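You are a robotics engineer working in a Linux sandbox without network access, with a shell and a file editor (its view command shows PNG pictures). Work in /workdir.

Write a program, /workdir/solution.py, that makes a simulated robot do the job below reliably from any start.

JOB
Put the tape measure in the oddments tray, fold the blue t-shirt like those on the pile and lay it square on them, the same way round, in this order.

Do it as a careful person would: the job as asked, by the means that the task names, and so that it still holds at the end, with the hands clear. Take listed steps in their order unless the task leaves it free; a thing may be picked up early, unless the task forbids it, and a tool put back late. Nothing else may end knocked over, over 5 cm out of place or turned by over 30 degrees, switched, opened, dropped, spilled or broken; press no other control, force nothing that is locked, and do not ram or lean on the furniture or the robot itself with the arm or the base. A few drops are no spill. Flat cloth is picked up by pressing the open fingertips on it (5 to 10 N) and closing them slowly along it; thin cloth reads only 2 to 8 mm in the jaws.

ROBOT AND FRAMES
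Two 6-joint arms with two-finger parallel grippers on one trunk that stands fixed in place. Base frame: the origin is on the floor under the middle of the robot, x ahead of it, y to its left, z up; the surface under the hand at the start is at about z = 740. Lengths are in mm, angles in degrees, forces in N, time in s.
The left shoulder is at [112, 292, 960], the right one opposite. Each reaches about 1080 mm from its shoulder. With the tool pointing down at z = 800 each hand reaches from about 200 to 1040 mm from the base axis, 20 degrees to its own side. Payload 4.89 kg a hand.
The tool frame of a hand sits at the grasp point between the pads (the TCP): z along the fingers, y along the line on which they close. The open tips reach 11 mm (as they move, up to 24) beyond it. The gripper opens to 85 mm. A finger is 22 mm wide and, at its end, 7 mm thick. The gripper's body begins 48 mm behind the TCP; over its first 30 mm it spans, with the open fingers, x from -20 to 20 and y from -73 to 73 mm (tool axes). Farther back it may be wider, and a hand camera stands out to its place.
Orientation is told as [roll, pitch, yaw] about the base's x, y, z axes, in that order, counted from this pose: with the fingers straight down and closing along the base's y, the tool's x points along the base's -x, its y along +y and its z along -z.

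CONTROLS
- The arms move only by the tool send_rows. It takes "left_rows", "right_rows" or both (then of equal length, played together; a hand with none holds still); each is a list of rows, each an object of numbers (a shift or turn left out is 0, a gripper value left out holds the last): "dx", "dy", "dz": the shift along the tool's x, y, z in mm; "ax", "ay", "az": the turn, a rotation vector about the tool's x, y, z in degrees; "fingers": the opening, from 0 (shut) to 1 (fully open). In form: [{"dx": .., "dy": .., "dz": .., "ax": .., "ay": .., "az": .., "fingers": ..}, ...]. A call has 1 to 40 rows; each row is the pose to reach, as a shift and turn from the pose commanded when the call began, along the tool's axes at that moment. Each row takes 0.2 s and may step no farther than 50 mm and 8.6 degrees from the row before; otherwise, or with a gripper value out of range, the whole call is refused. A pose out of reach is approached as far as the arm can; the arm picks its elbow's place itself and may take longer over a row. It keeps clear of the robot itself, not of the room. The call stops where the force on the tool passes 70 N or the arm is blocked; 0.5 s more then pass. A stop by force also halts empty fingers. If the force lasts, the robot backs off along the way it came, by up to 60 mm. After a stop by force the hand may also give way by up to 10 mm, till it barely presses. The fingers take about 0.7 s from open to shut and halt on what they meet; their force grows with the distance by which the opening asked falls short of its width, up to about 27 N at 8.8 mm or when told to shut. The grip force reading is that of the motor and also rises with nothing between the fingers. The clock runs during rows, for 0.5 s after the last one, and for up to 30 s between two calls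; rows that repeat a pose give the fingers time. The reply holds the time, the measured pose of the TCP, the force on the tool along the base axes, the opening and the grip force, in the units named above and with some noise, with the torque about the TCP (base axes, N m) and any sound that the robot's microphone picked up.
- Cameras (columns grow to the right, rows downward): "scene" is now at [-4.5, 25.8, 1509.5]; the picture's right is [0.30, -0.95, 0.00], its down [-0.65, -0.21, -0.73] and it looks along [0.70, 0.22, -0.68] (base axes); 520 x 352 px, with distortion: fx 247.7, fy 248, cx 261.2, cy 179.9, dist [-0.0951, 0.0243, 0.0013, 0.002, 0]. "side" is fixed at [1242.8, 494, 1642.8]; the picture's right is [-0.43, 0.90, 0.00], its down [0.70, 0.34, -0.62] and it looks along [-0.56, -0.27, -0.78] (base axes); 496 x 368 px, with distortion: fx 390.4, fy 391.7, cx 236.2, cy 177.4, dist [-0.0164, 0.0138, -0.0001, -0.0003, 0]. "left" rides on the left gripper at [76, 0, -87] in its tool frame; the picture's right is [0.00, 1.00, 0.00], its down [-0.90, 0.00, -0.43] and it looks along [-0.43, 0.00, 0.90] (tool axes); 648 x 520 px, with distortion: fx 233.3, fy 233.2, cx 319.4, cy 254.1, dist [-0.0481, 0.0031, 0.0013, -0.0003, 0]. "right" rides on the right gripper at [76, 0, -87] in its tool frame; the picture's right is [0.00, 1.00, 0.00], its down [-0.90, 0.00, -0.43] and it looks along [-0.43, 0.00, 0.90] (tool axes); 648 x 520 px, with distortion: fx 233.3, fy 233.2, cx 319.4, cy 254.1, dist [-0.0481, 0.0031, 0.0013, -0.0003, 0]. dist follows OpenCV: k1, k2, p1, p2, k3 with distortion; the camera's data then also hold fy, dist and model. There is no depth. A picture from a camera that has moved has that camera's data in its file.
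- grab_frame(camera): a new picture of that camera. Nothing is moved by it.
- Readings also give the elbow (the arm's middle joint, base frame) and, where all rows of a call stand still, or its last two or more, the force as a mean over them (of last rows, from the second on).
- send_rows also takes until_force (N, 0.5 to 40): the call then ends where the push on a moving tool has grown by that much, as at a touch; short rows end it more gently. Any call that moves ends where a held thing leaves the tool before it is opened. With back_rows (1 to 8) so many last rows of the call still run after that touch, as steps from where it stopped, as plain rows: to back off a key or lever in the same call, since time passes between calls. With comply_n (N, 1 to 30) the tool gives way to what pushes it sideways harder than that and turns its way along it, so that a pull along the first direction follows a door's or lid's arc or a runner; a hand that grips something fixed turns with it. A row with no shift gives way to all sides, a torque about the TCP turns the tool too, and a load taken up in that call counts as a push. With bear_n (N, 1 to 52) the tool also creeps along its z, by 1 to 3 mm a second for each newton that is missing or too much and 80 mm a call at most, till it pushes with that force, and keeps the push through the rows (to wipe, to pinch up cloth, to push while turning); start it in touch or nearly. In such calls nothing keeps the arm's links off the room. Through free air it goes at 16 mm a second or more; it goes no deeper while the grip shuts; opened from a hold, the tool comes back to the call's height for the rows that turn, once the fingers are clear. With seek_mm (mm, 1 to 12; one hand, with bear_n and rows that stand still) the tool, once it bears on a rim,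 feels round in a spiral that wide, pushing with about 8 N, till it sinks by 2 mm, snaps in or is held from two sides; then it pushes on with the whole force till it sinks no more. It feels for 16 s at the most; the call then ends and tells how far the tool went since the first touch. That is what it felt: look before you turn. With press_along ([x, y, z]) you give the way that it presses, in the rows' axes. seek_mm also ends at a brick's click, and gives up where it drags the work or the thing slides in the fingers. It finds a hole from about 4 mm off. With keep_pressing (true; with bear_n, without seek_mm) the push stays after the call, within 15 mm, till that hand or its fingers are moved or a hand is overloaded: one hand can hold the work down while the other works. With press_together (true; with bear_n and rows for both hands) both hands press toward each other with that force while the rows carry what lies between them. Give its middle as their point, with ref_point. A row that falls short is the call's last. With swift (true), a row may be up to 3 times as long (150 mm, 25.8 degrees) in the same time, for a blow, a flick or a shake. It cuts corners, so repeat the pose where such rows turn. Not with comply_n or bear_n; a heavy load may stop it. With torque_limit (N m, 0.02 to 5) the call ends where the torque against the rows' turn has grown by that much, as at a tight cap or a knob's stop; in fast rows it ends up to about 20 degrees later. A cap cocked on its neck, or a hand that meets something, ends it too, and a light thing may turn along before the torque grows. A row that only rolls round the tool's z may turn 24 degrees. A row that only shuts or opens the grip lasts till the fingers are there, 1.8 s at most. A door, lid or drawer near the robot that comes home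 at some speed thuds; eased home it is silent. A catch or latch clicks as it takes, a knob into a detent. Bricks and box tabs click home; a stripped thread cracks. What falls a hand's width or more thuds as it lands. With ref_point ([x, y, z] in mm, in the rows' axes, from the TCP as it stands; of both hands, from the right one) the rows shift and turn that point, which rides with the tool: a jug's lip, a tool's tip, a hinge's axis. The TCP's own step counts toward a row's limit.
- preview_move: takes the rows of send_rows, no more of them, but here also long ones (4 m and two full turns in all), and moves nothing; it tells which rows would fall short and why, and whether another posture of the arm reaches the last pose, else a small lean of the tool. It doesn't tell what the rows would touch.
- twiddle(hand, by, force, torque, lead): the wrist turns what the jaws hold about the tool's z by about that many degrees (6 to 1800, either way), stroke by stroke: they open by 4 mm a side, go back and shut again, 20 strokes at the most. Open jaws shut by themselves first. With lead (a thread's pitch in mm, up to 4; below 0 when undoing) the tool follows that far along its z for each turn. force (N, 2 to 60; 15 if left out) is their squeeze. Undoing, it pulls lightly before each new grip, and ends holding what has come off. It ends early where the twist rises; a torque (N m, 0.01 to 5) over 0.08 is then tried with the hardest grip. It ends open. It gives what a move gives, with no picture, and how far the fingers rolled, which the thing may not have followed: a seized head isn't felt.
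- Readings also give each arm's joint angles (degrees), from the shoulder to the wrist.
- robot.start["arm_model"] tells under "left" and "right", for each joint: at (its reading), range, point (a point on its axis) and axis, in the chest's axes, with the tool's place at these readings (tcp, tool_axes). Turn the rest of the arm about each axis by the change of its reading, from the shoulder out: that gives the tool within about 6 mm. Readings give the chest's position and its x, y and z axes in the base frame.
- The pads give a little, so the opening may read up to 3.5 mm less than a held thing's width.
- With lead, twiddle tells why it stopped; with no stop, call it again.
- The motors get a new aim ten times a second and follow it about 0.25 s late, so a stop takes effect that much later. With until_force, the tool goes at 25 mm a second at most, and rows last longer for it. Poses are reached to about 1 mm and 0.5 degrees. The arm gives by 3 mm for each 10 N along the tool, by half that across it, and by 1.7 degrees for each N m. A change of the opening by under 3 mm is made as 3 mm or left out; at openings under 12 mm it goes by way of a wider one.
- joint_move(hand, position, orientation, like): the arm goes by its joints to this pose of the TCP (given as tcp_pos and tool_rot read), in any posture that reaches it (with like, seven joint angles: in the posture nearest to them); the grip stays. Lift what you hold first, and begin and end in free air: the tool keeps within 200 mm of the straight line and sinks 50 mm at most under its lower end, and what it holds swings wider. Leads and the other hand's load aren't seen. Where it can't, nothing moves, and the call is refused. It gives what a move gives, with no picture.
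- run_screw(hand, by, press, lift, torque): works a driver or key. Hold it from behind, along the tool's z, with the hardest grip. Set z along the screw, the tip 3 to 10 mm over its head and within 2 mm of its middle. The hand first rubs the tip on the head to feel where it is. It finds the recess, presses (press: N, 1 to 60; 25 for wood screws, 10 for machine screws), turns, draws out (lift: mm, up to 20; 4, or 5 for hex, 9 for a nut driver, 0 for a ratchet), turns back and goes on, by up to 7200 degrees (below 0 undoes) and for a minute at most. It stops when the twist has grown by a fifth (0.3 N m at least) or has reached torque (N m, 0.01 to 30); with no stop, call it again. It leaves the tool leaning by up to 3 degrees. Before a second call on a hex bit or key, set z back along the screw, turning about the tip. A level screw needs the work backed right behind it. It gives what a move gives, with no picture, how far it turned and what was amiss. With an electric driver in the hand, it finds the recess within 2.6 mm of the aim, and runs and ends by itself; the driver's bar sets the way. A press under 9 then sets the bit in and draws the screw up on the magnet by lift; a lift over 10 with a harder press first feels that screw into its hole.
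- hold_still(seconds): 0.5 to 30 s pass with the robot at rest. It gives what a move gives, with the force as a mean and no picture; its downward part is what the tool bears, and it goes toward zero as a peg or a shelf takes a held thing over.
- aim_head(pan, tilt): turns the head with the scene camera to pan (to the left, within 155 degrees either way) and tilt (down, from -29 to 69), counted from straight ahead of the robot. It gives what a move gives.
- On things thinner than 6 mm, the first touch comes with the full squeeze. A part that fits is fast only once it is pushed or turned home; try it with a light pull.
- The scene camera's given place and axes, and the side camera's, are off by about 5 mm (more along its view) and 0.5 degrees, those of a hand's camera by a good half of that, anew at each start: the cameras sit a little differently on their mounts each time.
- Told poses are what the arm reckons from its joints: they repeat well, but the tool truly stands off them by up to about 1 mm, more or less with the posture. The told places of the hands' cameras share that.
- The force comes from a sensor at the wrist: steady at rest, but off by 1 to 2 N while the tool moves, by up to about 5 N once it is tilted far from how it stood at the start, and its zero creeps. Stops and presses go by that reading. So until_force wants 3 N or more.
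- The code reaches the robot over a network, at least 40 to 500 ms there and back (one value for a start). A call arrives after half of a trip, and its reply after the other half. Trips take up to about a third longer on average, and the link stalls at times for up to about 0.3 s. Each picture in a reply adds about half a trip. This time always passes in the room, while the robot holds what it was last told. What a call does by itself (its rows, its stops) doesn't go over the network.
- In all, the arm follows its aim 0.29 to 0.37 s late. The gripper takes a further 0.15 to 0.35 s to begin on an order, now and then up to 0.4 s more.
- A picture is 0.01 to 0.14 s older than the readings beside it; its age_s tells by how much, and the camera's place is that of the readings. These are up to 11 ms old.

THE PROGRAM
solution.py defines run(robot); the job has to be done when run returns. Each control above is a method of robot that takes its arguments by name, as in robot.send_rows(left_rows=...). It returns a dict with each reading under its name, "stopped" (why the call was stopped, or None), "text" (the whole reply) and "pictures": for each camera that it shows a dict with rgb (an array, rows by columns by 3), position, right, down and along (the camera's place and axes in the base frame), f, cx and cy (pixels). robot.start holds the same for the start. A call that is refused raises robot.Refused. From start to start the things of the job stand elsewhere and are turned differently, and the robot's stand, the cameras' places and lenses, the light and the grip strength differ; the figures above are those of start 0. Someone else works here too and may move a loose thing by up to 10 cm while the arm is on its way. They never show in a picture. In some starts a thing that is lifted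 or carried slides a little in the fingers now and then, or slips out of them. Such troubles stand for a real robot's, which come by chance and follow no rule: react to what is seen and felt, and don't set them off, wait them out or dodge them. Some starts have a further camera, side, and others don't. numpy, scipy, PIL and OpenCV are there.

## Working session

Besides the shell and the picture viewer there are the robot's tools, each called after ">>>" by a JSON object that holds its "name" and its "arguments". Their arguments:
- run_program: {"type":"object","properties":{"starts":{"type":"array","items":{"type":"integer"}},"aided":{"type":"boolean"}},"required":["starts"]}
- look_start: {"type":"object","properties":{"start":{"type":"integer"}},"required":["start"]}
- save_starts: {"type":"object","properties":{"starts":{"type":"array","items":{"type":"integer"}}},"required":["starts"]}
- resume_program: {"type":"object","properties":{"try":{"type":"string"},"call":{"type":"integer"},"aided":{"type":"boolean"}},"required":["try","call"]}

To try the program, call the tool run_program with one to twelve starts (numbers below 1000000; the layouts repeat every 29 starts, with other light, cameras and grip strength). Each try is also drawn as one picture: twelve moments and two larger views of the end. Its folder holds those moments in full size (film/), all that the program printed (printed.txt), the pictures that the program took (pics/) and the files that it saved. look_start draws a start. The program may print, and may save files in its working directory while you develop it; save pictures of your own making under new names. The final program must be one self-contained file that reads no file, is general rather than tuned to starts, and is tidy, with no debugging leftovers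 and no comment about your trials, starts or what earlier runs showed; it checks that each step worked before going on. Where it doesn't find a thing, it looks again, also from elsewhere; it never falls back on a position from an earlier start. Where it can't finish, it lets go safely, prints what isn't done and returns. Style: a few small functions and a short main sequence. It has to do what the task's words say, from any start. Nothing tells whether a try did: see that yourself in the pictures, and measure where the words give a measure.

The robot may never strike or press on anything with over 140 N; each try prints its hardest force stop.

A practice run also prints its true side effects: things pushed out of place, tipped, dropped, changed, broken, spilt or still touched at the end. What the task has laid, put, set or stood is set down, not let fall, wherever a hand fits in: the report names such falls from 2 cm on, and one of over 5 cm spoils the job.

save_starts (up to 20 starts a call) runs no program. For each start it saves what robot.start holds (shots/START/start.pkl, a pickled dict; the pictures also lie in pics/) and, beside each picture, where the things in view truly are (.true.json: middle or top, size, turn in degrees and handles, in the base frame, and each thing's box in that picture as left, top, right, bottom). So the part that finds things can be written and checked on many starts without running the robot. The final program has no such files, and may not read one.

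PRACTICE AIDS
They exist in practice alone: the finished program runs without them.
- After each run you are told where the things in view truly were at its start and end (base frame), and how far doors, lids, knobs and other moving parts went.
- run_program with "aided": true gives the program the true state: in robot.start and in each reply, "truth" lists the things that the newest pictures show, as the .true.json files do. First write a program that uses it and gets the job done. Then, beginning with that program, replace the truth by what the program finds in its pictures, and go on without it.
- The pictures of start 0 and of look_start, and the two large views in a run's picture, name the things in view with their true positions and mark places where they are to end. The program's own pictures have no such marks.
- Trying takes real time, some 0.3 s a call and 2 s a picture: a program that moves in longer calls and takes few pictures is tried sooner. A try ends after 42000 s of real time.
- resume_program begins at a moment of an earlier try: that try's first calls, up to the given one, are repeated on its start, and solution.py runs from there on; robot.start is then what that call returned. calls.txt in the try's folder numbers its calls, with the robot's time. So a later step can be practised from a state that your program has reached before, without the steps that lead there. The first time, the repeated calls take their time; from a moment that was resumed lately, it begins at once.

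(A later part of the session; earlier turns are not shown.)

View /workdir/v/t.png

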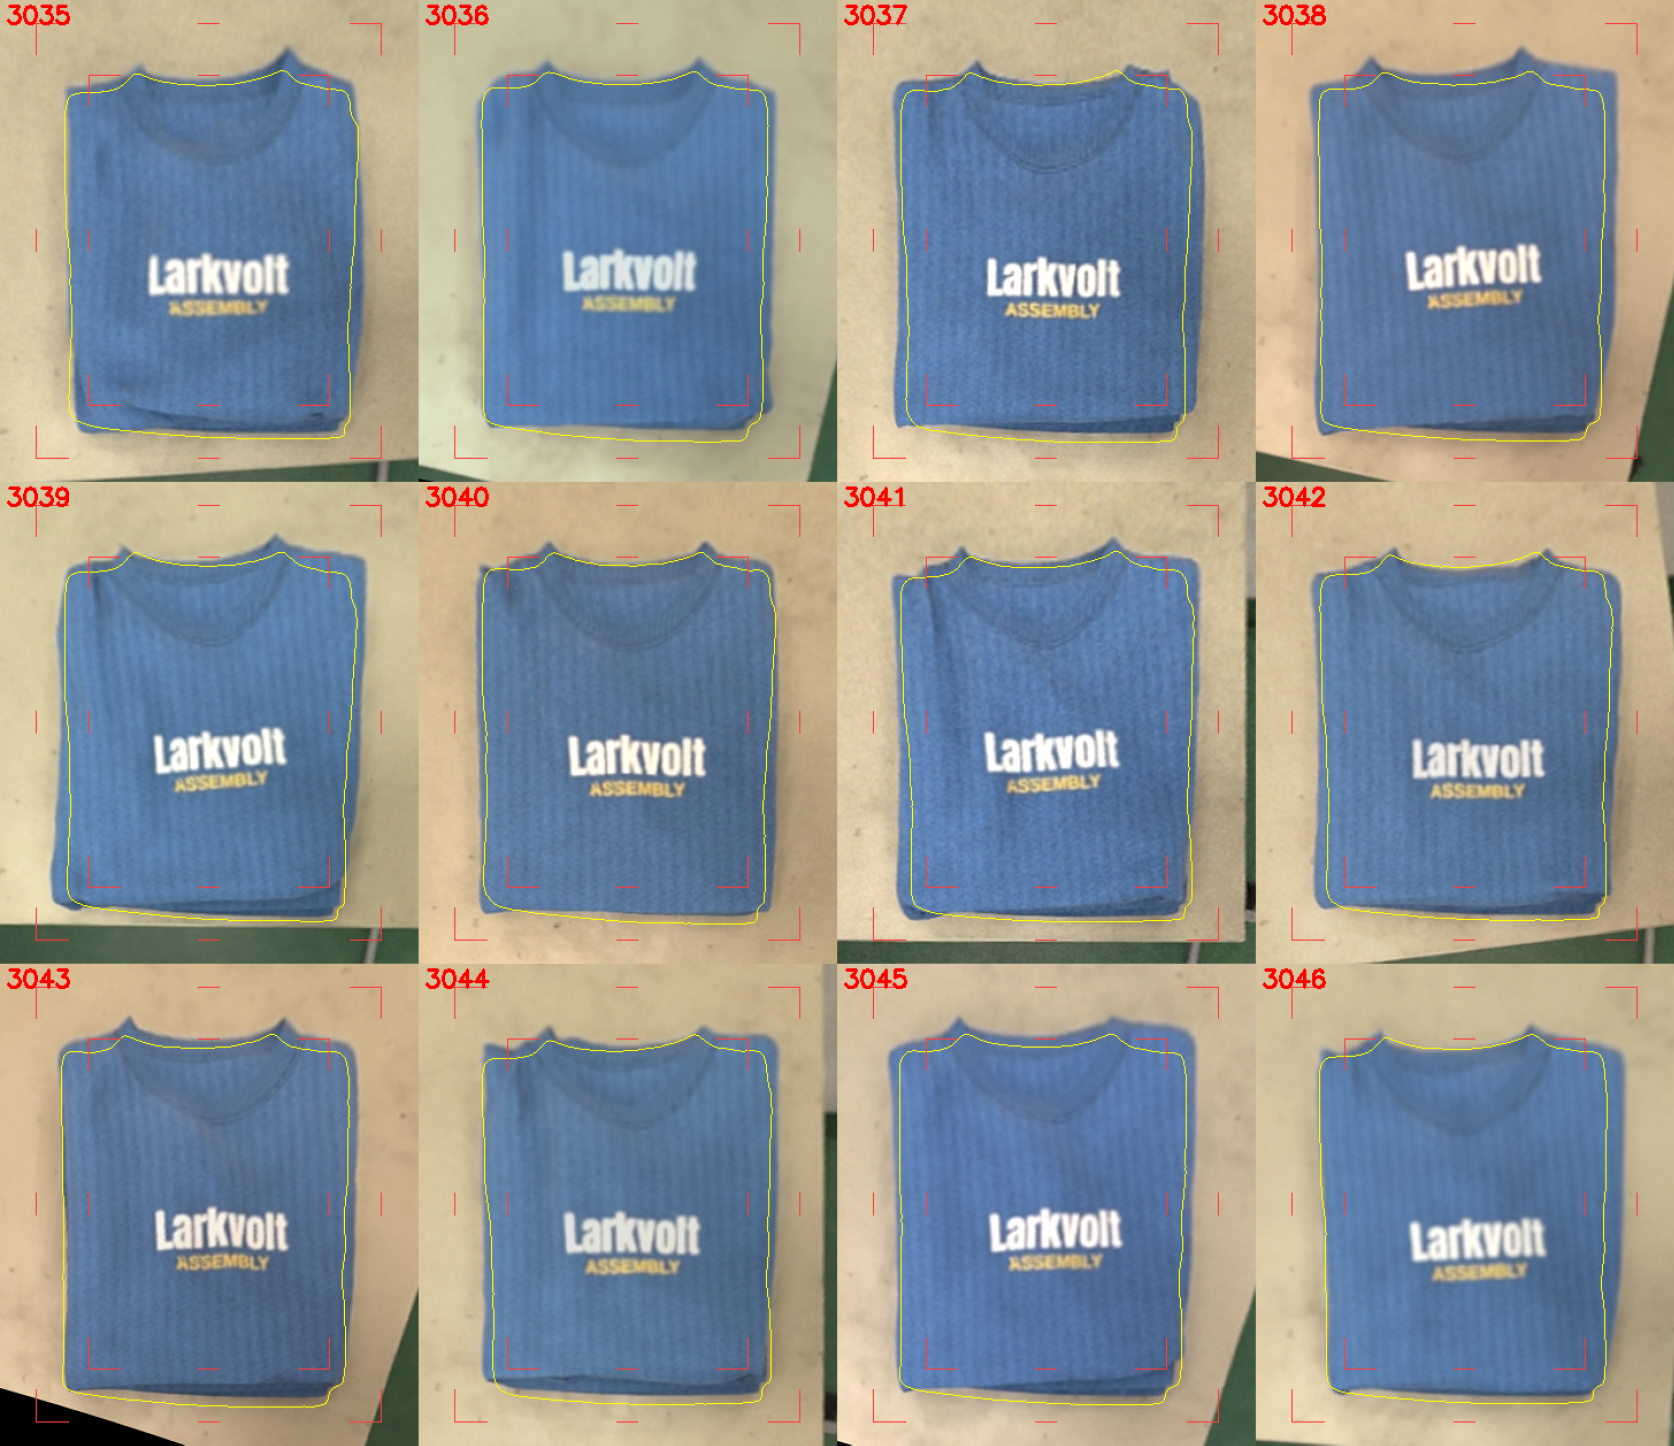

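```bash
cd /workdir && cmp solution.py prog.py && echo same; ls runs | grep 026; ls runs/026_start3038 runs/026_start3038/film; echo; cat runs/026_start3038/printed.txt; echo; cat runs/026_start3046/printed.txt; echo; head -40 runs/026_start3038/calls.txt | cut -c1-220
```

```text
same
025_start3026
026_start3035
026_start3036
026_start3037
026_start3038
026_start3039
026_start3040
026_start3041
026_start3042
026_start3043
026_start3044
026_start3045
026_start3046
runs/026_start3038:
calls.txt
film
film.png
pics
printed.txt
solution.py

runs/026_start3038/film:
00_0s.png
01_22s.png
02_34s.png
03_55s.png
04_69s.png
05_89s.png
06_101s.png
07_126s.png
08_151s.png
09_180s.png
10_205s.png
11_231s.png

Done: the tape measure is in the tray and the t-shirt lies folded on the pile.

Done: the tape measure is in the tray and the t-shirt lies folded on the pile.

1 3.6 s send_rows
2 4.0 s grab_frame
3 4.6 s grab_frame
4 7.7 s send_rows
5 12.2 s send_rows
6 12.6 s grab_frame
7 15.1 s send_rows
8 17.6 s send_rows
9 19.9 s send_rows
10 22.3 s send_rows
11 24.4 s send_rows
12 28.9 s send_rows
13 29.2 s grab_frame
14 29.9 s grab_frame
15 33.7 s send_rows
16 34.2 s grab_frame
17 36.6 s send_rows
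18 39.1 s send_rows
19 41.8 s send_rows
20 43.1 s send_rows
21 45.4 s send_rows
22 48.3 s send_rows
23 50.0 s send_rows
24 52.3 s send_rows
25 55.1 s send_rows
26 55.4 s grab_frame
27 56.0 s grab_frame
28 59.0 s send_rows
29 63.4 s send_rows
30 63.9 s grab_frame
31 66.2 s send_rows
32 68.7 s send_rows
33 71.4 s send_rows
34 76.3 s send_rows
35 76.7 s grab_frame
36 79.3 s send_rows
37 82.2 s send_rows
38 84.0 s send_rows
39 86.1 s send_rows
40 89.5 s send_rows
```

```bash
cd /workdir && cat solution.py
```

```text
"""Puts the tape measure in the tray, then folds the blue t-shirt and lays it on the pile.

The t-shirt is lifted by its hem and spread face up, lifted by its waist and laid down doubled,
then lifted along a line beside the collar and let down on the pile so that both sides go under.
Lengths are in mm and angles in degrees, in the base frame.
"""
from collections import namedtuple

import cv2
import numpy as np
from scipy import ndimage as ndi
from scipy.spatial.transform import Rotation, Slerp

HANDS = ('left', 'right')
SIDE = {'left': 1, 'right': -1}
ARM_BASE = {'left': np.array([60., 420., 960.]), 'right': np.array([60., -420., 960.])}
DOWN = np.diag([-1., 1., -1.])
UP = np.array([0., 0., 1.])
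TIP = 24.                   # from the TCP to the shut fingertips
TABLE = 740.
PILE_TOP = 779.
PILE_LENGTH, PILE_WIDTH = 372., 286.
PRINT_TO_WAIST = 149.       # from the lettering down to the cross fold
PRINT_TO_SHOULDER = 169.
SHOULDER_TO_HEM = 630.      # along the side of the doubled t-shirt, both leaves together

Scene = namedtuple('Scene', 'edge pile tray tape corners')
Grip = namedtuple('Grip', 'tip rot opening thickness', defaults=[1.4])


class Trouble(Exception):
    """A step has not worked."""


# ---------------------------------------------------------------- geometry

def unit(v):
    return v / np.linalg.norm(v, axis=-1, keepdims=True)


def heading(degrees):
    return np.array([np.cos(np.radians(degrees)), np.sin(np.radians(degrees)), 0.])


def angle_of(v):
    return np.degrees(np.arctan2(v[1], v[0]))


def point(x, y, height=0.):
    return np.array([x, y, TABLE + height])


class Box(namedtuple('Box', 'middle turn')):
    """The place and heading of something rectangular."""

    def at(self, ahead, left, up=0.):
        return self.middle + ahead * heading(self.turn) + left * heading(self.turn + 90) + up * UP

    def offset(self, spots):
        """How far ahead and to the left of the middle the spots are."""
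        return (spots[..., :2] - self.middle[:2]) @ np.c_[heading(self.turn), heading(self.turn + 90)][:2]


def on_pile(pile, spots, margin=0.):
    return (abs(pile.offset(spots)) < np.array([PILE_LENGTH, PILE_WIDTH]) / 2 + margin).all()


def pile_side(pile, x):
    """y of the pile's left side at x."""
    near, far = (pile.at(end * PILE_LENGTH / 2, PILE_WIDTH / 2) for end in (-1, 1))
    return np.interp(x, [near[0], far[0]], [near[1], far[1]])


def tipped(toward, degrees):
    """Rotation that leans downward fingers toward a heading."""
    return Rotation.from_rotvec(np.multiply.outer(np.radians(degrees), heading(toward - 90))).as_matrix()


def tool(yaw=0., lean=0., toward=None):
    upright = Rotation.from_euler('z', yaw, degrees=True).as_matrix() @ DOWN
    return tipped(yaw if toward is None else toward, lean) @ upright


def lean_of(rot):
    return np.degrees(np.arccos(min(1., -rot[2, 2])))


def touching(rot):
    """How far the middle of the fingertips is over a surface that their edge touches."""
    return 11 * np.hypot(*rot[:2, 2]) * UP


def headroom(rots):
    """How far the hand's camera and knuckles stay over the fingertips."""
    return (rots[..., 2, :] @ np.array([[76, 0, -111], [0, 48, -86], [0, -48, -86]]).T).min(-1) - 22


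def bearing(hand, tip):
    return angle_of(tip - ARM_BASE[hand])


def spare_reach(hand, tip, along):
    """By how much the arm is short of straight with its fingers pointing `along` (one direction a row)."""
    wrist = tip - (TIP + 242) * along - ARM_BASE[hand]
    swing = np.arctan2(wrist[:, 1], wrist[:, 0]) + SIDE[hand] * np.arcsin(134 / np.hypot(*wrist.T[:2]).clip(134))
    out = np.stack([np.cos(swing), np.sin(swing), 0 * swing], 1)
    knuckle = wrist - 100 * unit(np.cross(along, np.cross(UP, out)))
    return 816 - np.hypot((knuckle * out).sum(1), knuckle[:, 2])


def in_reach(hand, tip, rot, toward=None, spare=10.):
    """The attitude `rot`, leaned outward just enough for the arm to get there."""
    toward = bearing(hand, tip) if toward is None else toward
    rots = tipped(toward, np.arange(0, 90, .5)) @ rot
    return rots[np.argmax(np.minimum(spare_reach(hand, tip, rots[:, :, 2]), spare))]


def farthest(y, span, height):
    """The largest x that both hands reach, `span` apart about y."""
    aside = abs(y) + abs(ARM_BASE['left'][1] - span / 2)
    return ARM_BASE['left'][0] + np.sqrt(1076 ** 2 - aside ** 2 - (TABLE + height - ARM_BASE['left'][2]) ** 2)


def abreast(way, y, span, yaw=0.):
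    """Both hands `span` apart about y, through way points (x, height, lean)."""
    return {hand: [(point(x, y + SIDE[hand] * span / 2, height), tool(SIDE[hand] * yaw, lean, 0))
                   for x, height, lean in way] for hand in HANDS}


# ---------------------------------------------------------------- the robot

class Rig:
    """The robot and its latest readings. A pose is a pair: fingertip point, rotation matrix."""

    def __init__(self, robot):
        self.robot, self.last = robot, robot.start

    def rot(self, hand):
        return Rotation.from_euler('xyz', self.last[hand + '_tool_rot'], degrees=True).as_matrix() @ DOWN

    def tip(self, hand):
        return np.array(self.last[hand + '_tcp_pos']) + TIP * self.rot(hand)[:, 2]

    def shifted(self, hand, shift):
        return self.tip(hand) + shift, self.rot(hand)

    def gap(self, hand):
        return self.last[hand + '_finger_gap']

    def squeeze(self, hand):
        return self.last[hand + '_grasp_force']

    def look(self, camera):
        return self.robot.grab_frame(camera=camera)['pictures'][camera]

    def jaws(self, openings, **options):
        """Takes the fingers of each hand through its list of openings."""
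        rows = {hand + '_rows': [{'fingers': float(each)} for each in steps] for hand, steps in openings.items()}
        self.last = self.robot.send_rows(**rows, **options)

    def path(self, ways, speed):
        """Poses 0.2 s apart; the hands pass their n-th way points together."""
        tips = {h: np.array([self.tip(h)] + [tip for tip, _ in way]) for h, way in ways.items()}
        rots = {h: Rotation.from_matrix([self.rot(h)] + [rot for _, rot in way]) for h, way in ways.items()}
        knots = np.arange(len(next(iter(tips.values()))))
        fine = np.linspace(0, knots[-1], 12 * knots[-1] + 1)
        cost = 1e-6
        for h in ways:
            tips[h] = np.stack([np.interp(fine, knots, axis) for axis in tips[h].T], 1)
            rots[h] = Rotation.from_matrix([in_reach(h, tip, rot, spare=min(10., 40 * t - 10)) for t, tip, rot
                                            in zip(fine, tips[h], Slerp(knots, rots[h])(fine).as_matrix())])
            turns = np.degrees((rots[h][:-1].inv() * rots[h][1:]).magnitude())
            steps = np.linalg.norm(np.diff(tips[h], axis=0), axis=1)
            cost = np.maximum(cost, np.maximum(steps / speed, turns / 8.))
        clock = np.r_[0, np.cumsum(cost)]
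        pace = np.ones(int(np.ceil(clock[-1])))
        if len(pace) > 1:
            pace = np.r_[1 / 3, 2 / 3, pace[2:], 2 / 3, 1 / 3]
        times = np.minimum(np.cumsum(pace) / pace.sum() * clock[-1], clock[-1])
        return {h: list(zip(np.stack([np.interp(times, clock, axis) for axis in tips[h].T], 1),
                            Slerp(clock, rots[h])(times).as_matrix())) for h in ways}

    def move(self, ways, speed=45., fingers=None, rest=0, **options):
        """Leads each hand of `ways` through its poses. Tells whether it got there without a stop."""
        paths = {h: path + path[-1:] * rest for h, path in self.path(ways, speed).items()}
        origin = {h: (self.tip(h), self.rot(h)) for h in paths}
        for first in range(0, len(next(iter(paths.values()))), 40):
            rows = {}
            for h, path in paths.items():
                opening = fingers[h] if isinstance(fingers, dict) else fingers
                rows[h + '_rows'] = [row(origin[h], pose, opening) for pose in path[first:first + 40]]
                origin[h] = path[first:first + 40][-1]
            self.last = self.robot.send_rows(**rows, **options)
            if self.last['stopped'] or any(np.linalg.norm(self.tip(h) - origin[h][0]) > 40 for h in paths):
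                return False
        return True

    def go(self, ways, **options):
        if not self.move(ways, **options):
            raise Trouble(self.last['stopped'] or 'an arm fell short of its goal')


def row(origin, pose, fingers):
    (tip0, rot0), (tip, rot) = origin, pose
    shift = rot0.T @ (tip - TIP * rot[:, 2] - tip0 + TIP * rot0[:, 2])
    turn = Rotation.from_matrix(rot0.T @ rot).as_rotvec(degrees=True)
    values = dict(zip(('dx', 'dy', 'dz', 'ax', 'ay', 'az'), map(float, [*shift, *turn])))
    return values if fingers is None else dict(values, fingers=float(fingers))


# ---------------------------------------------------------------- pictures

CELL = 2.
XS, YS = np.meshgrid(np.arange(480, 1300, CELL), np.arange(-480, 960, CELL), indexing='ij')


def project(picture, points):
    offset = points - picture['position']
    depth = offset @ picture['along']
    x, y = (offset @ picture[axis] / np.maximum(depth, 1e-3) for axis in ('right', 'down'))
    k1, k2, p1, p2, k3 = picture['dist']
    r = x * x + y * y
    radial = 1 + r * (k1 + r * (k2 + r * k3))
    u = picture['f'] * (x * radial + 2 * p1 * x * y + p2 * (r + 2 * x * x)) + picture['cx']
    v = picture['fy'] * (y * radial + p1 * (r + 2 * y * y) + 2 * p2 * x * y) + picture['cy']
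    return [np.where((depth < 1) | (r > 5), -1e4, c).astype(np.float32) for c in (u, v)]


def chart(picture, z):
    """The picture laid onto the level plane z; black where that is out of view."""
    u, v = project(picture, np.stack([XS, YS, np.full_like(XS, z)], -1))
    return cv2.remap(cv2.GaussianBlur(picture['rgb'].astype(np.float32), (0, 0), .6), u, v, cv2.INTER_LINEAR)


def disc(mm):
    return cv2.getStructuringElement(cv2.MORPH_ELLIPSE, (int(mm / CELL) | 1,) * 2)


def opened(mask, mm):
    return cv2.morphologyEx(mask.astype(np.uint8), cv2.MORPH_OPEN, disc(mm)) > 0


def closed(mask, mm):
    return cv2.morphologyEx(mask.astype(np.uint8), cv2.MORPH_CLOSE, disc(mm)) > 0


def grown(mask, mm):
    return cv2.dilate(mask.astype(np.uint8), disc(2 * mm)) > 0


def spots(mask):
    return np.stack([XS[mask], YS[mask]], 1)


def blobs(mask, least):
    """The connected parts of more than `least` square mm, largest first."""
    labels, count = ndi.label(mask)
    areas = ndi.sum(mask, labels, range(1, count + 1)) * CELL ** 2
    return [labels == i + 1 for i in np.argsort(-areas) if areas[i] > least]


def outline(mask):
    """Middle, sides and turn (within 45 degrees of x) of the least rectangle round a mask."""
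    middle, sides, turn = cv2.minAreaRect(spots(mask).astype(np.float32))
    return np.array(middle), sorted(sides), (turn + 45) % 90 - 45


def blueness(image):
    return (image[..., 2] - image[..., 0]) / (image[..., 2] + image[..., 0] + 8)


def cloth(image):
    return opened(ndi.binary_fill_holes((blueness(image) > .1) & (image[..., 2] > 1.08 * image[..., 1])), 8)


def balanced(image):
    """The chart with its colours scaled so that the table is always the same tan."""
    colours = cv2.blur(image, (7, 7))[(abs(XS - 850) < 200) & (abs(YS - 350) < 450) & image.any(2)]
    warmth = colours[:, 0] - colours[:, 2]
    low, high = np.percentile(warmth, [70, 92])
    return image / np.median(colours[(warmth >= low) & (warmth <= high)], 0) * [200, 170, 125]


def find_edge(picture):
    """x of the table's near edge."""
    red = balanced(chart(picture, TABLE))[:, abs(YS[0] - 300) < 200, 0]
    first = np.median(opened(red > 120, 14).argmax(0))
    return XS[0, 0] + CELL * first + 1 if first > 0 else None


def find_tape(picture, pile):
    """The foot of the tape measure, on the pile or on the table."""
    for z in (PILE_TOP, TABLE):
        image = chart(picture, z + 11)
        yellow = (blueness(image) < -.42) & (image[..., 1] > .55 * image[..., 0]) & (image[..., 0] > 50)
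        for part in blobs(opened(ndi.binary_fill_holes(yellow), 30), 1300):
            foot = np.r_[spots(part).mean(0), z]
            if part.sum() * CELL ** 2 < 6000 and (z == TABLE or on_pile(pile, foot)):
                return foot
    return None


def find_tray(picture):
    """A grey square of the tray's size, or in glaring light a dark one, with the table round it."""
    image = balanced(chart(picture, TABLE + 12))
    red, green, tone = image[..., 0], image[..., 1], blueness(image)
    dull = (tone < .08) & (green < 1.06 * red) & ~grown(cloth(image), 10)
    for mask in (dull & (tone > -.14) & (red < 180), dull & (red < 135)):
        for part in blobs(opened(closed(opened(mask, 4), 14), 12), 3000):
            middle, (short, long), turn = outline(part)
            around = tone[grown(part, 25) & ~grown(part, 10)]
            if 85 < short and long < 135 and middle[0] < 1050 and np.median(around) < -.17:
                return Box(np.r_[middle, TABLE], turn)
    return None


def find_pile(picture):
    """The middle of the pile's top, and the heading of its collars."""
    for part in sorted(blobs(cloth(chart(picture, 760.)) & (XS > 560), 4e4), key=lambda part: YS[part].mean()):
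        middle, sides, turn = outline(part)
        if np.allclose(sides, [PILE_WIDTH, PILE_LENGTH], atol=35):
            return Box(np.r_[middle, PILE_TOP] + 7 * heading(turn), turn)
    return None


def find_hem_corners(picture):
    """For each hand a hem corner of the loose t-shirt, headed along the side seam."""
    parts = blobs(cloth(chart(picture, TABLE + 2)) & (XS > 560), 4e4)
    if not parts:
        return None
    shirt = spots(max(parts, key=lambda part: YS[part].mean()))
    hull = cv2.convexHull(shirt.astype(np.float32))[:, 0]
    apart = hull[:, None] - hull[None]
    across = np.linalg.norm(apart, axis=2) + apart[..., 1]
    ends = hull[list(np.unravel_index(across.argmax(), across.shape))]
    corners = {}
    for hand, end in zip(HANDS, ends):
        inward = shirt[np.linalg.norm(shirt - end, axis=1) < 55].mean(0) - end
        corners[hand] = Box(np.r_[end - 5 * unit(inward), TABLE], angle_of(inward) + 45 * SIDE[hand])
    return corners if np.linalg.norm(ends[0] - ends[1]) < 530 else None


def find_corner(picture, hand, guess):
    """A hem corner seen from close by, if it is about where it is thought to be."""
    outward = -heading(guess.turn - 45 * SIDE[hand])
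    parts = blobs(cloth(chart(picture, TABLE + 2)) & (np.hypot(XS - guess.middle[0], YS - guess.middle[1]) < 35), 150)
    if not parts:
        return None
    near = min(map(spots, parts), key=lambda part: (part @ outward[:2]).mean())
    out = near @ outward[:2]
    corner = point(*near[out > out.max() - 2].mean(0)) + 3 * outward
    return Box(corner, guess.turn) if np.linalg.norm(corner - guess.middle) < 20 else None


def find_print(picture, guess):
    """The white lettering on the cloth, if it is near `guess`."""
    image = chart(picture, guess[2])
    blue = closed(cloth(image), 40) & (np.hypot(XS - guess[0], YS - guess[1]) < 200)
< truncated lines 359-383 >
            return seen
    raise Trouble(what + ' cannot be made out')


def read_scene(left, right):
    pile = find_pile(right)
    tape = find_tape(left, pile) if pile else None
    if pile and (tape is None or tape[1] < 150):
        tape = find_tape(right, pile)
    return Scene(find_edge(left), pile, find_tray(left), tape, find_hem_corners(left))


def survey(rig):
    stands = {'left': (point(680, 420, 390), tool(0, 18)), 'right': (point(680, -120, 390), tool(0, 18))}
    return look_for(rig, 'one of the things on the table', stands, read_scene)


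# ---------------------------------------------------------------- the tape measure

def tape_grip(hand, tape):
    return in_reach(hand, tape + 60 * UP, tool(bearing(hand, tape)))


def holds_tape(rig, hand):
    return 45 < rig.gap(hand) < 62


def take_tape(rig, hand, scene):
    """Grips the tape measure. Gives the fingertips' place relative to its foot, or None."""
    rot = tape_grip(hand, scene.tape)
    rig.go({hand: [(scene.tape + 130 * UP, rot)]}, fingers=1)
    tape = find_tape(rig.look(hand), scene.pile)
    if tape is None or np.linalg.norm(tape - scene.tape) > 25:
        return None
    hold = 2 * UP + touching(rot)
    if not rig.move({hand: [(tape + 70 * UP, rot), (np.r_[tape[:2], PILE_TOP + 30], rot)]}):
        return None
    if not rig.move({hand: [(tape + hold, rot)]}, speed=8, until_force=5):
        rig.go({hand: [rig.shifted(hand, 7 * UP)]})
    rig.jaws({hand: [0]})
    if holds_tape(rig, hand):
        return hold
    rig.jaws({hand: [1]})
    return None


def aloft(rig, hand):
    return np.r_[rig.tip(hand)[:2], PILE_TOP + 46], rig.rot(hand)


def set_down(rig, hand, tip, rot):
    """Lowers the tape measure till it bears, and lets go unless it met something too early."""
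    if rig.move({hand: [(np.r_[tip[:2], PILE_TOP + 46], rot), (tip + 34 * UP, rot)]}):
        rig.move({hand: [(tip - 6 * UP, rot)]}, speed=8, until_force=4)
        if rig.tip(hand)[2] < tip[2] + 13:
            rig.jaws({hand: [.78]})


def bring_closer(rig, scene):
    """The right hand moves the tape measure to where the left one can take it."""
    hold = take_tape(rig, 'right', scene)
    rot = rig.rot('right')
    if hold is not None and rig.move({'right': [aloft(rig, 'right')]}):
        set_down(rig, 'right', scene.pile.at(-110, 70) + hold, rot)


def bring_to_tray(rig, scene):
    """The left hand sets the tape measure down with its fingers in two corners of the tray."""
    rig.go({'right': [(point(640, -330, 360), tool(0, 10))]})
    hold, tray = take_tape(rig, 'left', scene), scene.tray
    rot = rig.rot('left')

    def turn():
        return tool(tray.turn + 45 - bearing('left', scene.tape)) @ DOWN

    for _ in range(3):
        if hold is None or not holds_tape(rig, 'left'):
            return
        beside = [(tray.middle + shift, turn() @ rot) for shift in ([70, -150, 90], [60, -90, 130])]
        if rig.move({'left': [aloft(rig, 'left')] + beside}):
            tray = find_tray(rig.look('left')) or tray
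            set_down(rig, 'left', tray.middle + 4 * UP + turn() @ hold, turn() @ rot)


def stow_tape(rig):
    for _ in range(8):
        scene = survey(rig)
        if np.linalg.norm(scene.tape - scene.tray.middle) < 32:
            return scene
        hand = 'right' if lean_of(tape_grip('left', scene.tape)) > 26 else 'left'
        (bring_closer if hand == 'right' else bring_to_tray)(rig, scene)
        if holds_tape(rig, hand):
            break
        rig.go({hand: [rig.shifted(hand, 110 * UP)]})
    raise Trouble('the tape measure did not get into the tray')


# ---------------------------------------------------------------- the t-shirt

def release(rig):
    """Opens both hands and draws them off the cloth."""
    rig.jaws({hand: [.38] for hand in HANDS})
    rig.go({hand: [rig.shifted(hand, 45 * UP - 25 * rig.rot(hand)[:, 2])] for hand in HANDS})


def tighten(rig):
    """Fingers that have halted on a loose gather squeeze weakly; eased and shut again, they grip hard."""
    for _ in range(3):
        weak = [hand for hand in HANDS if rig.squeeze(hand) < 10]
        if weak:
            rig.jaws({hand: [min(1., (rig.gap(hand) + 3) / 85)] for hand in weak})
            rig.jaws({hand: [0] for hand in weak})


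def pinch(rig, grips, force):
    """Gathers the cloth at a grip for each hand and lifts it a little. Tells whether both have it."""
    def at(*heights):
        return {hand: [(grip.tip + height * UP + touching(grip.rot), grip.rot) for height in heights]
                for hand, grip in grips.items()}

    def held():
        return all(rig.gap(hand) > grip.thickness for hand, grip in grips.items())

    rig.go(at(100, 25, 5), fingers={hand: grip.opening for hand, grip in grips.items()})
    rig.jaws({hand: [grip.opening] * 3 + [0] for hand, grip in grips.items()}, bear_n=force)
    tighten(rig)
    if held() and rig.move(at(60)) and held():
        return True
    rig.go(at(10))
    release(rig)
    rig.go(at(120))
    return False


def pick_up(rig, what, plan, force=6):
    """Pinches the cloth where `plan` says, looking anew till both hands have it."""
    for attempt in range(4):
        grips = plan(attempt)
        if grips and pinch(rig, grips, force + attempt):
            return grips
    raise Trouble(what + ' could not be picked up')


def carry(rig, ways, **options):
    rig.go(ways, **options)
    if min(map(rig.gap, HANDS)) < .7:
        raise Trouble('the t-shirt slipped out of a hand')


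def hem_grips(rig, corners, height):
    def grip(hand, corner):
        tip = corner.at(14, -27 * SIDE[hand])
        return Grip(tip, in_reach(hand, tip + 25 * UP, tool(corner.turn), corner.turn), .42)

    first = {hand: grip(hand, corner) for hand, corner in corners.items()}
    rig.go({hand: [(each.tip + height * UP, each.rot)] for hand, each in first.items()}, fingers=.42)
    seen = {hand: find_corner(rig.look(hand), hand, corner) for hand, corner in corners.items()}
    return {hand: grip(hand, corner) for hand, corner in seen.items()} if all(seen.values()) else None


def spread(rig, scene):
    """Lays the t-shirt face up beside the pile, its hem over the table's edge. Gives where the lettering is due."""
    edge, pile, span, top = scene.edge, scene.pile, 442, 565
    y = min(max(pile_side(pile, edge + 330) + 235, pile_side(pile, edge) + 250), scene.tray.middle[1] - 300)
    pick_up(rig, 'the hem', lambda again: hem_grips(rig, (survey(rig) if again else scene).corners, 100 + 40 * again))
    carry(rig, abreast([(780, 340, 25), (edge + 90, 620, 42), (edge + 90, 730, 45)], y, span), rest=3)

    # The cloth lies down without sliding while the hands sink as fast as they travel.
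    foot = min(edge - 228, farthest(y, span, top) - top)
    carry(rig, abreast([(foot + 2 * top - 690, 690, 45), (foot + top, top, 45)], y, span), speed=40)
    carry(rig, abreast([(foot + top, top - 25, 45), (foot + 350, 325, 30), (foot + 140, 140, 20),
                        (edge - 130, 0, 10), (edge - 75, -130, 15)], y, span))
    rig.jaws({hand: [.5] for hand in HANDS})
    rig.go(abreast([(edge - 120, -90, 12), (edge - 120, 140, 10)], y, span))
    return point(foot + 515, y, 10)


def waist_grips(rig, due):
    rig.go({'left': [(due + [0, 70, 300], tool(0, 10))], 'right': [(due + [-210, -260, 220], tool(45, 10))]})
    mark, = look_for(rig, 'the lettering', {'left': rig.shifted('left', 0)}, lambda view: [find_print(view, due)])
    tips = {hand: point(mark.middle[0] - PRINT_TO_WAIST, mark.middle[1] + 205 * SIDE[hand]) for hand in HANDS}
    return {hand: Grip(tip, in_reach(hand, tip + 25 * UP, tool(-90 * SIDE[hand]), 90), .6)
            for hand, tip in tips.items()}


def double(rig, scene, due):
    """Folds the hem half under, with the left side on the table by the pile. Gives the fold's middle."""
    edge, pile, span = scene.edge, scene.pile, 406
    grips = pick_up(rig, 'the waist', lambda again: waist_grips(rig, due))
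    x, y, _ = (grips['left'].tip + grips['right'].tip) / 2
    fold = point(edge + 18, max(pile_side(pile, edge + 335) - 72, pile_side(pile, edge) - 98))
    far = min(fold[0] + 455, farthest(fold[1], span, 340))
    rise = abreast([(x + 20, 200, 20), (x + 70, 400, 35), (edge + 330, 440, 45)], y, span, -90)
    over = abreast([(far - 25, 440, 50), (far, 385, 55)], fold[1], span, -90)
    carry(rig, {hand: rise[hand] + over[hand] for hand in HANDS}, rest=2)

    # Both ends touch down too far out, so that they are drawn straight.
    ways = abreast([(far, 322, 55), (fold[0] + 130, 128, 30), (fold[0], 20, 25)], fold[1], span, -90)
    for *_, (tip, _) in ways.values():
        tip[2] += (PILE_TOP - TABLE) * on_pile(pile, tip, 25)
    carry(rig, ways, speed=40)
    release(rig)
    return fold


def side_grips(rig, scene, fold, inset):
    """Both ends of the line that becomes the left side; the far one takes in shoulder and hem."""
    stands = {hand: (fold + [90, y, 330], tool(0, 14)) for hand, y in zip(HANDS, (280, -10))}
    due = np.r_[fold[0] + PRINT_TO_WAIST, fold[1], PILE_TOP + 3]
    (near, far), mark = look_for(rig, 'the doubled t-shirt', stands, lambda left, right: (
        find_ends(left, scene.edge, fold[1] + 144), find_print(right, due)))
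    if abs(mark.middle[0] - near - PRINT_TO_WAIST) > 40 or abs(mark.turn) > 12:
        raise Trouble('the cross fold came out wrong')
    slant = 113 * np.radians(mark.turn)
    shoulder = mark.middle[0] + PRINT_TO_SHOULDER - slant
    hem = min(far, near + SHOULDER_TO_HEM - (shoulder - near))
    waist = (near + mark.middle[0] - PRINT_TO_WAIST) / 2
    middle = (mark.middle[1] + fold[1]) / 2
    first = point(max(waist + 21, scene.edge + 16), middle + 142, 2)
    second = point(min(hem - 20, shoulder - 3) - inset, max(middle + 131 + slant, fold[1] + 129), 2)
    grips = {'left': Grip(first, tool(-10, 18), .5),
             'right': Grip(second, in_reach('right', second + 25 * UP, tool(10, 15), 10), .9, thickness=4.4)}
    rig.go({hand: [(grips[hand].tip + shift, grips[hand].rot)]
            for hand, shift in zip(HANDS, ([0, 110, 200], [-30, -90, 200]))})
    return grips


def far_pose(tip, turn, roll, pitch):
    """The right hand's pose at `tip` over the pile, as near to the roll and pitch asked as reach and headroom allow."""
    rolls, pitches = np.mgrid[0:61:3, 0:81:2].reshape(2, -1)
    rots = tipped(turn + 90, rolls) @ tipped(turn + 10, pitches) @ tool(turn + 10)
    crowded = max(turn, 0)
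    cost = (.3 + crowded / 6) * (rolls - roll * (1 + crowded / 55)) ** 2 + (pitches - pitch) ** 2
    short = np.maximum(12 - spare_reach('right', tip, rots[:, :, 2]), 0)
    low = np.maximum(PILE_TOP + 35 - tip[2] - headroom(rots), 0)
    best = np.argmin(cost + 1e3 * short + 50 * low)
    return tip + max(0, low[best] - 5) * UP, rots[best]


def in_line(way, pile, span):
    """One hand `span` behind the other along the pile, through way points (ahead, left, up) of the near one.

    The far hand is rolled to pass the near one. It keeps higher and to the right, so that no pleat forms.
    """
    ways = {hand: [] for hand in HANDS}
    for ahead, left, up in way:
        roll = np.interp(up, [22, 148, 298, 389], [8, 20, 30, 37])
        higher, pitch = (np.interp(up, [22, 290], ends) for ends in ([0, 12], [20, 55]))
        for start in ahead - np.arange(0, 60, 4):
            tip, rot = far_pose(pile.at(start + span, left - 12, up + higher), pile.turn, roll, pitch)
            if spare_reach('right', tip, rot[None, :, 2])[0] > 6:
                break
        ways['left'].append((pile.at(start, left, up), tool(pile.turn - 10, 25 + roll / 2.4, pile.turn - 55)))
        ways['right'].append((tip, rot))
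    return ways


def stack(rig, scene, fold):
    """Hangs the doubled t-shirt over the pile and lets it down to the right and back, so that both sides go under."""
    grips = pick_up(rig, 'the side', lambda again: side_grips(rig, scene, fold, 20 * again), force=7)
    pile, span = scene.pile, np.linalg.norm(grips['right'].tip - grips['left'].tip) + 9
    carry(rig, in_line([(-170, 85, 296), (-180, 64, 499)], pile, span), rest=3)
    carry(rig, in_line([(-180, 64, 469), (-180, -29, 378), (-180, -123, 287)], pile, span), speed=35)
    carry(rig, in_line([(-174, -44, 138), (-166, 126, 22)], pile, span), speed=35)
    release(rig)
    rig.go({'left': [(pile.middle + [-150, 330, 280], tool(-20, 18))]})


def pat(rig, pile):
    """Presses the folds flat along both sides."""
    for ahead in (110, 30, -50, -130):
        for left in (106, -106):
            tip, rot = far_pose(pile.at(ahead, left, 12), pile.turn, 0, 10)
            rise = np.r_[rig.tip('right')[:2], PILE_TOP + 90], rig.rot('right')
            rig.move({'right': [rise, (tip + 78 * UP, rot), (tip, rot)]}, speed=30)
    rig.go({'right': [rig.shifted('right', 100 * UP)]})


def inspect(rig, pile):
    """Checks the t-shirt's lettering and outline against the pile."""
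    def find(view):
        parts = blobs(cloth(chart(view, PILE_TOP + 12)) & (XS > 560), 4e4)
        return find_print(view, pile.at(-30, 0, 25)), spots(parts[0]) if parts else None

    mark, shirt = look_for(rig, 'the folded t-shirt', {'right': (pile.middle + [-60, 0, 360], tool(0, 8))}, find)
    centred = (abs(pile.offset(mark.middle) - [-30, 0]) < 25).all() and abs(mark.turn - pile.turn) < 8
    if not (centred and on_pile(pile, shirt, 25)):
        raise Trouble('it does not lie square on the pile')
    if abs(np.ptp(pile.offset(shirt)[:, 1]) - PILE_WIDTH) > 25:
        raise Trouble('it is not as wide as those on the pile')


# ---------------------------------------------------------------- the job

def give_up(rig):
    """Sets down over the table whatever is held, lets go and takes the hands clear."""
    holding = [hand for hand in HANDS if rig.gap(hand) > .7 and rig.squeeze(hand) > 3]
    if holding:
        x, _, z = np.min([rig.tip(hand) for hand in HANDS], 0)
        above = np.array([max(0, 720 - x), 0, PILE_TOP + 100 - z])
        rig.move({hand: [rig.shifted(hand, np.maximum(above, 0) * UP), rig.shifted(hand, above)] for hand in HANDS})
        rig.move({hand: [rig.shifted(hand, -132 * UP)] for hand in holding}, speed=10, until_force=5)
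    rig.jaws({hand: [1] for hand in HANDS})
    rig.move({hand: [rig.shifted(hand, max(0, TABLE + 250 - rig.tip(hand)[2]) * UP)] for hand in HANDS})


def run(robot):
    rig = Rig(robot)
    to_do = ['put the tape measure in the tray', 'fold the t-shirt and lay it square on the pile']
    try:
        scene = stow_tape(rig)
        to_do.pop(0)
        lettering = spread(rig, scene)
        fold = double(rig, scene, lettering)
        stack(rig, scene, fold)
        pat(rig, scene.pile)
        inspect(rig, scene.pile)
        print('Done: the tape measure is in the tray and the t-shirt lies folded on the pile.')
    except (Trouble, robot.Refused) as trouble:
        print(f'Not done: {"; ".join(to_do)} ({trouble}).')
        give_up(rig)
```

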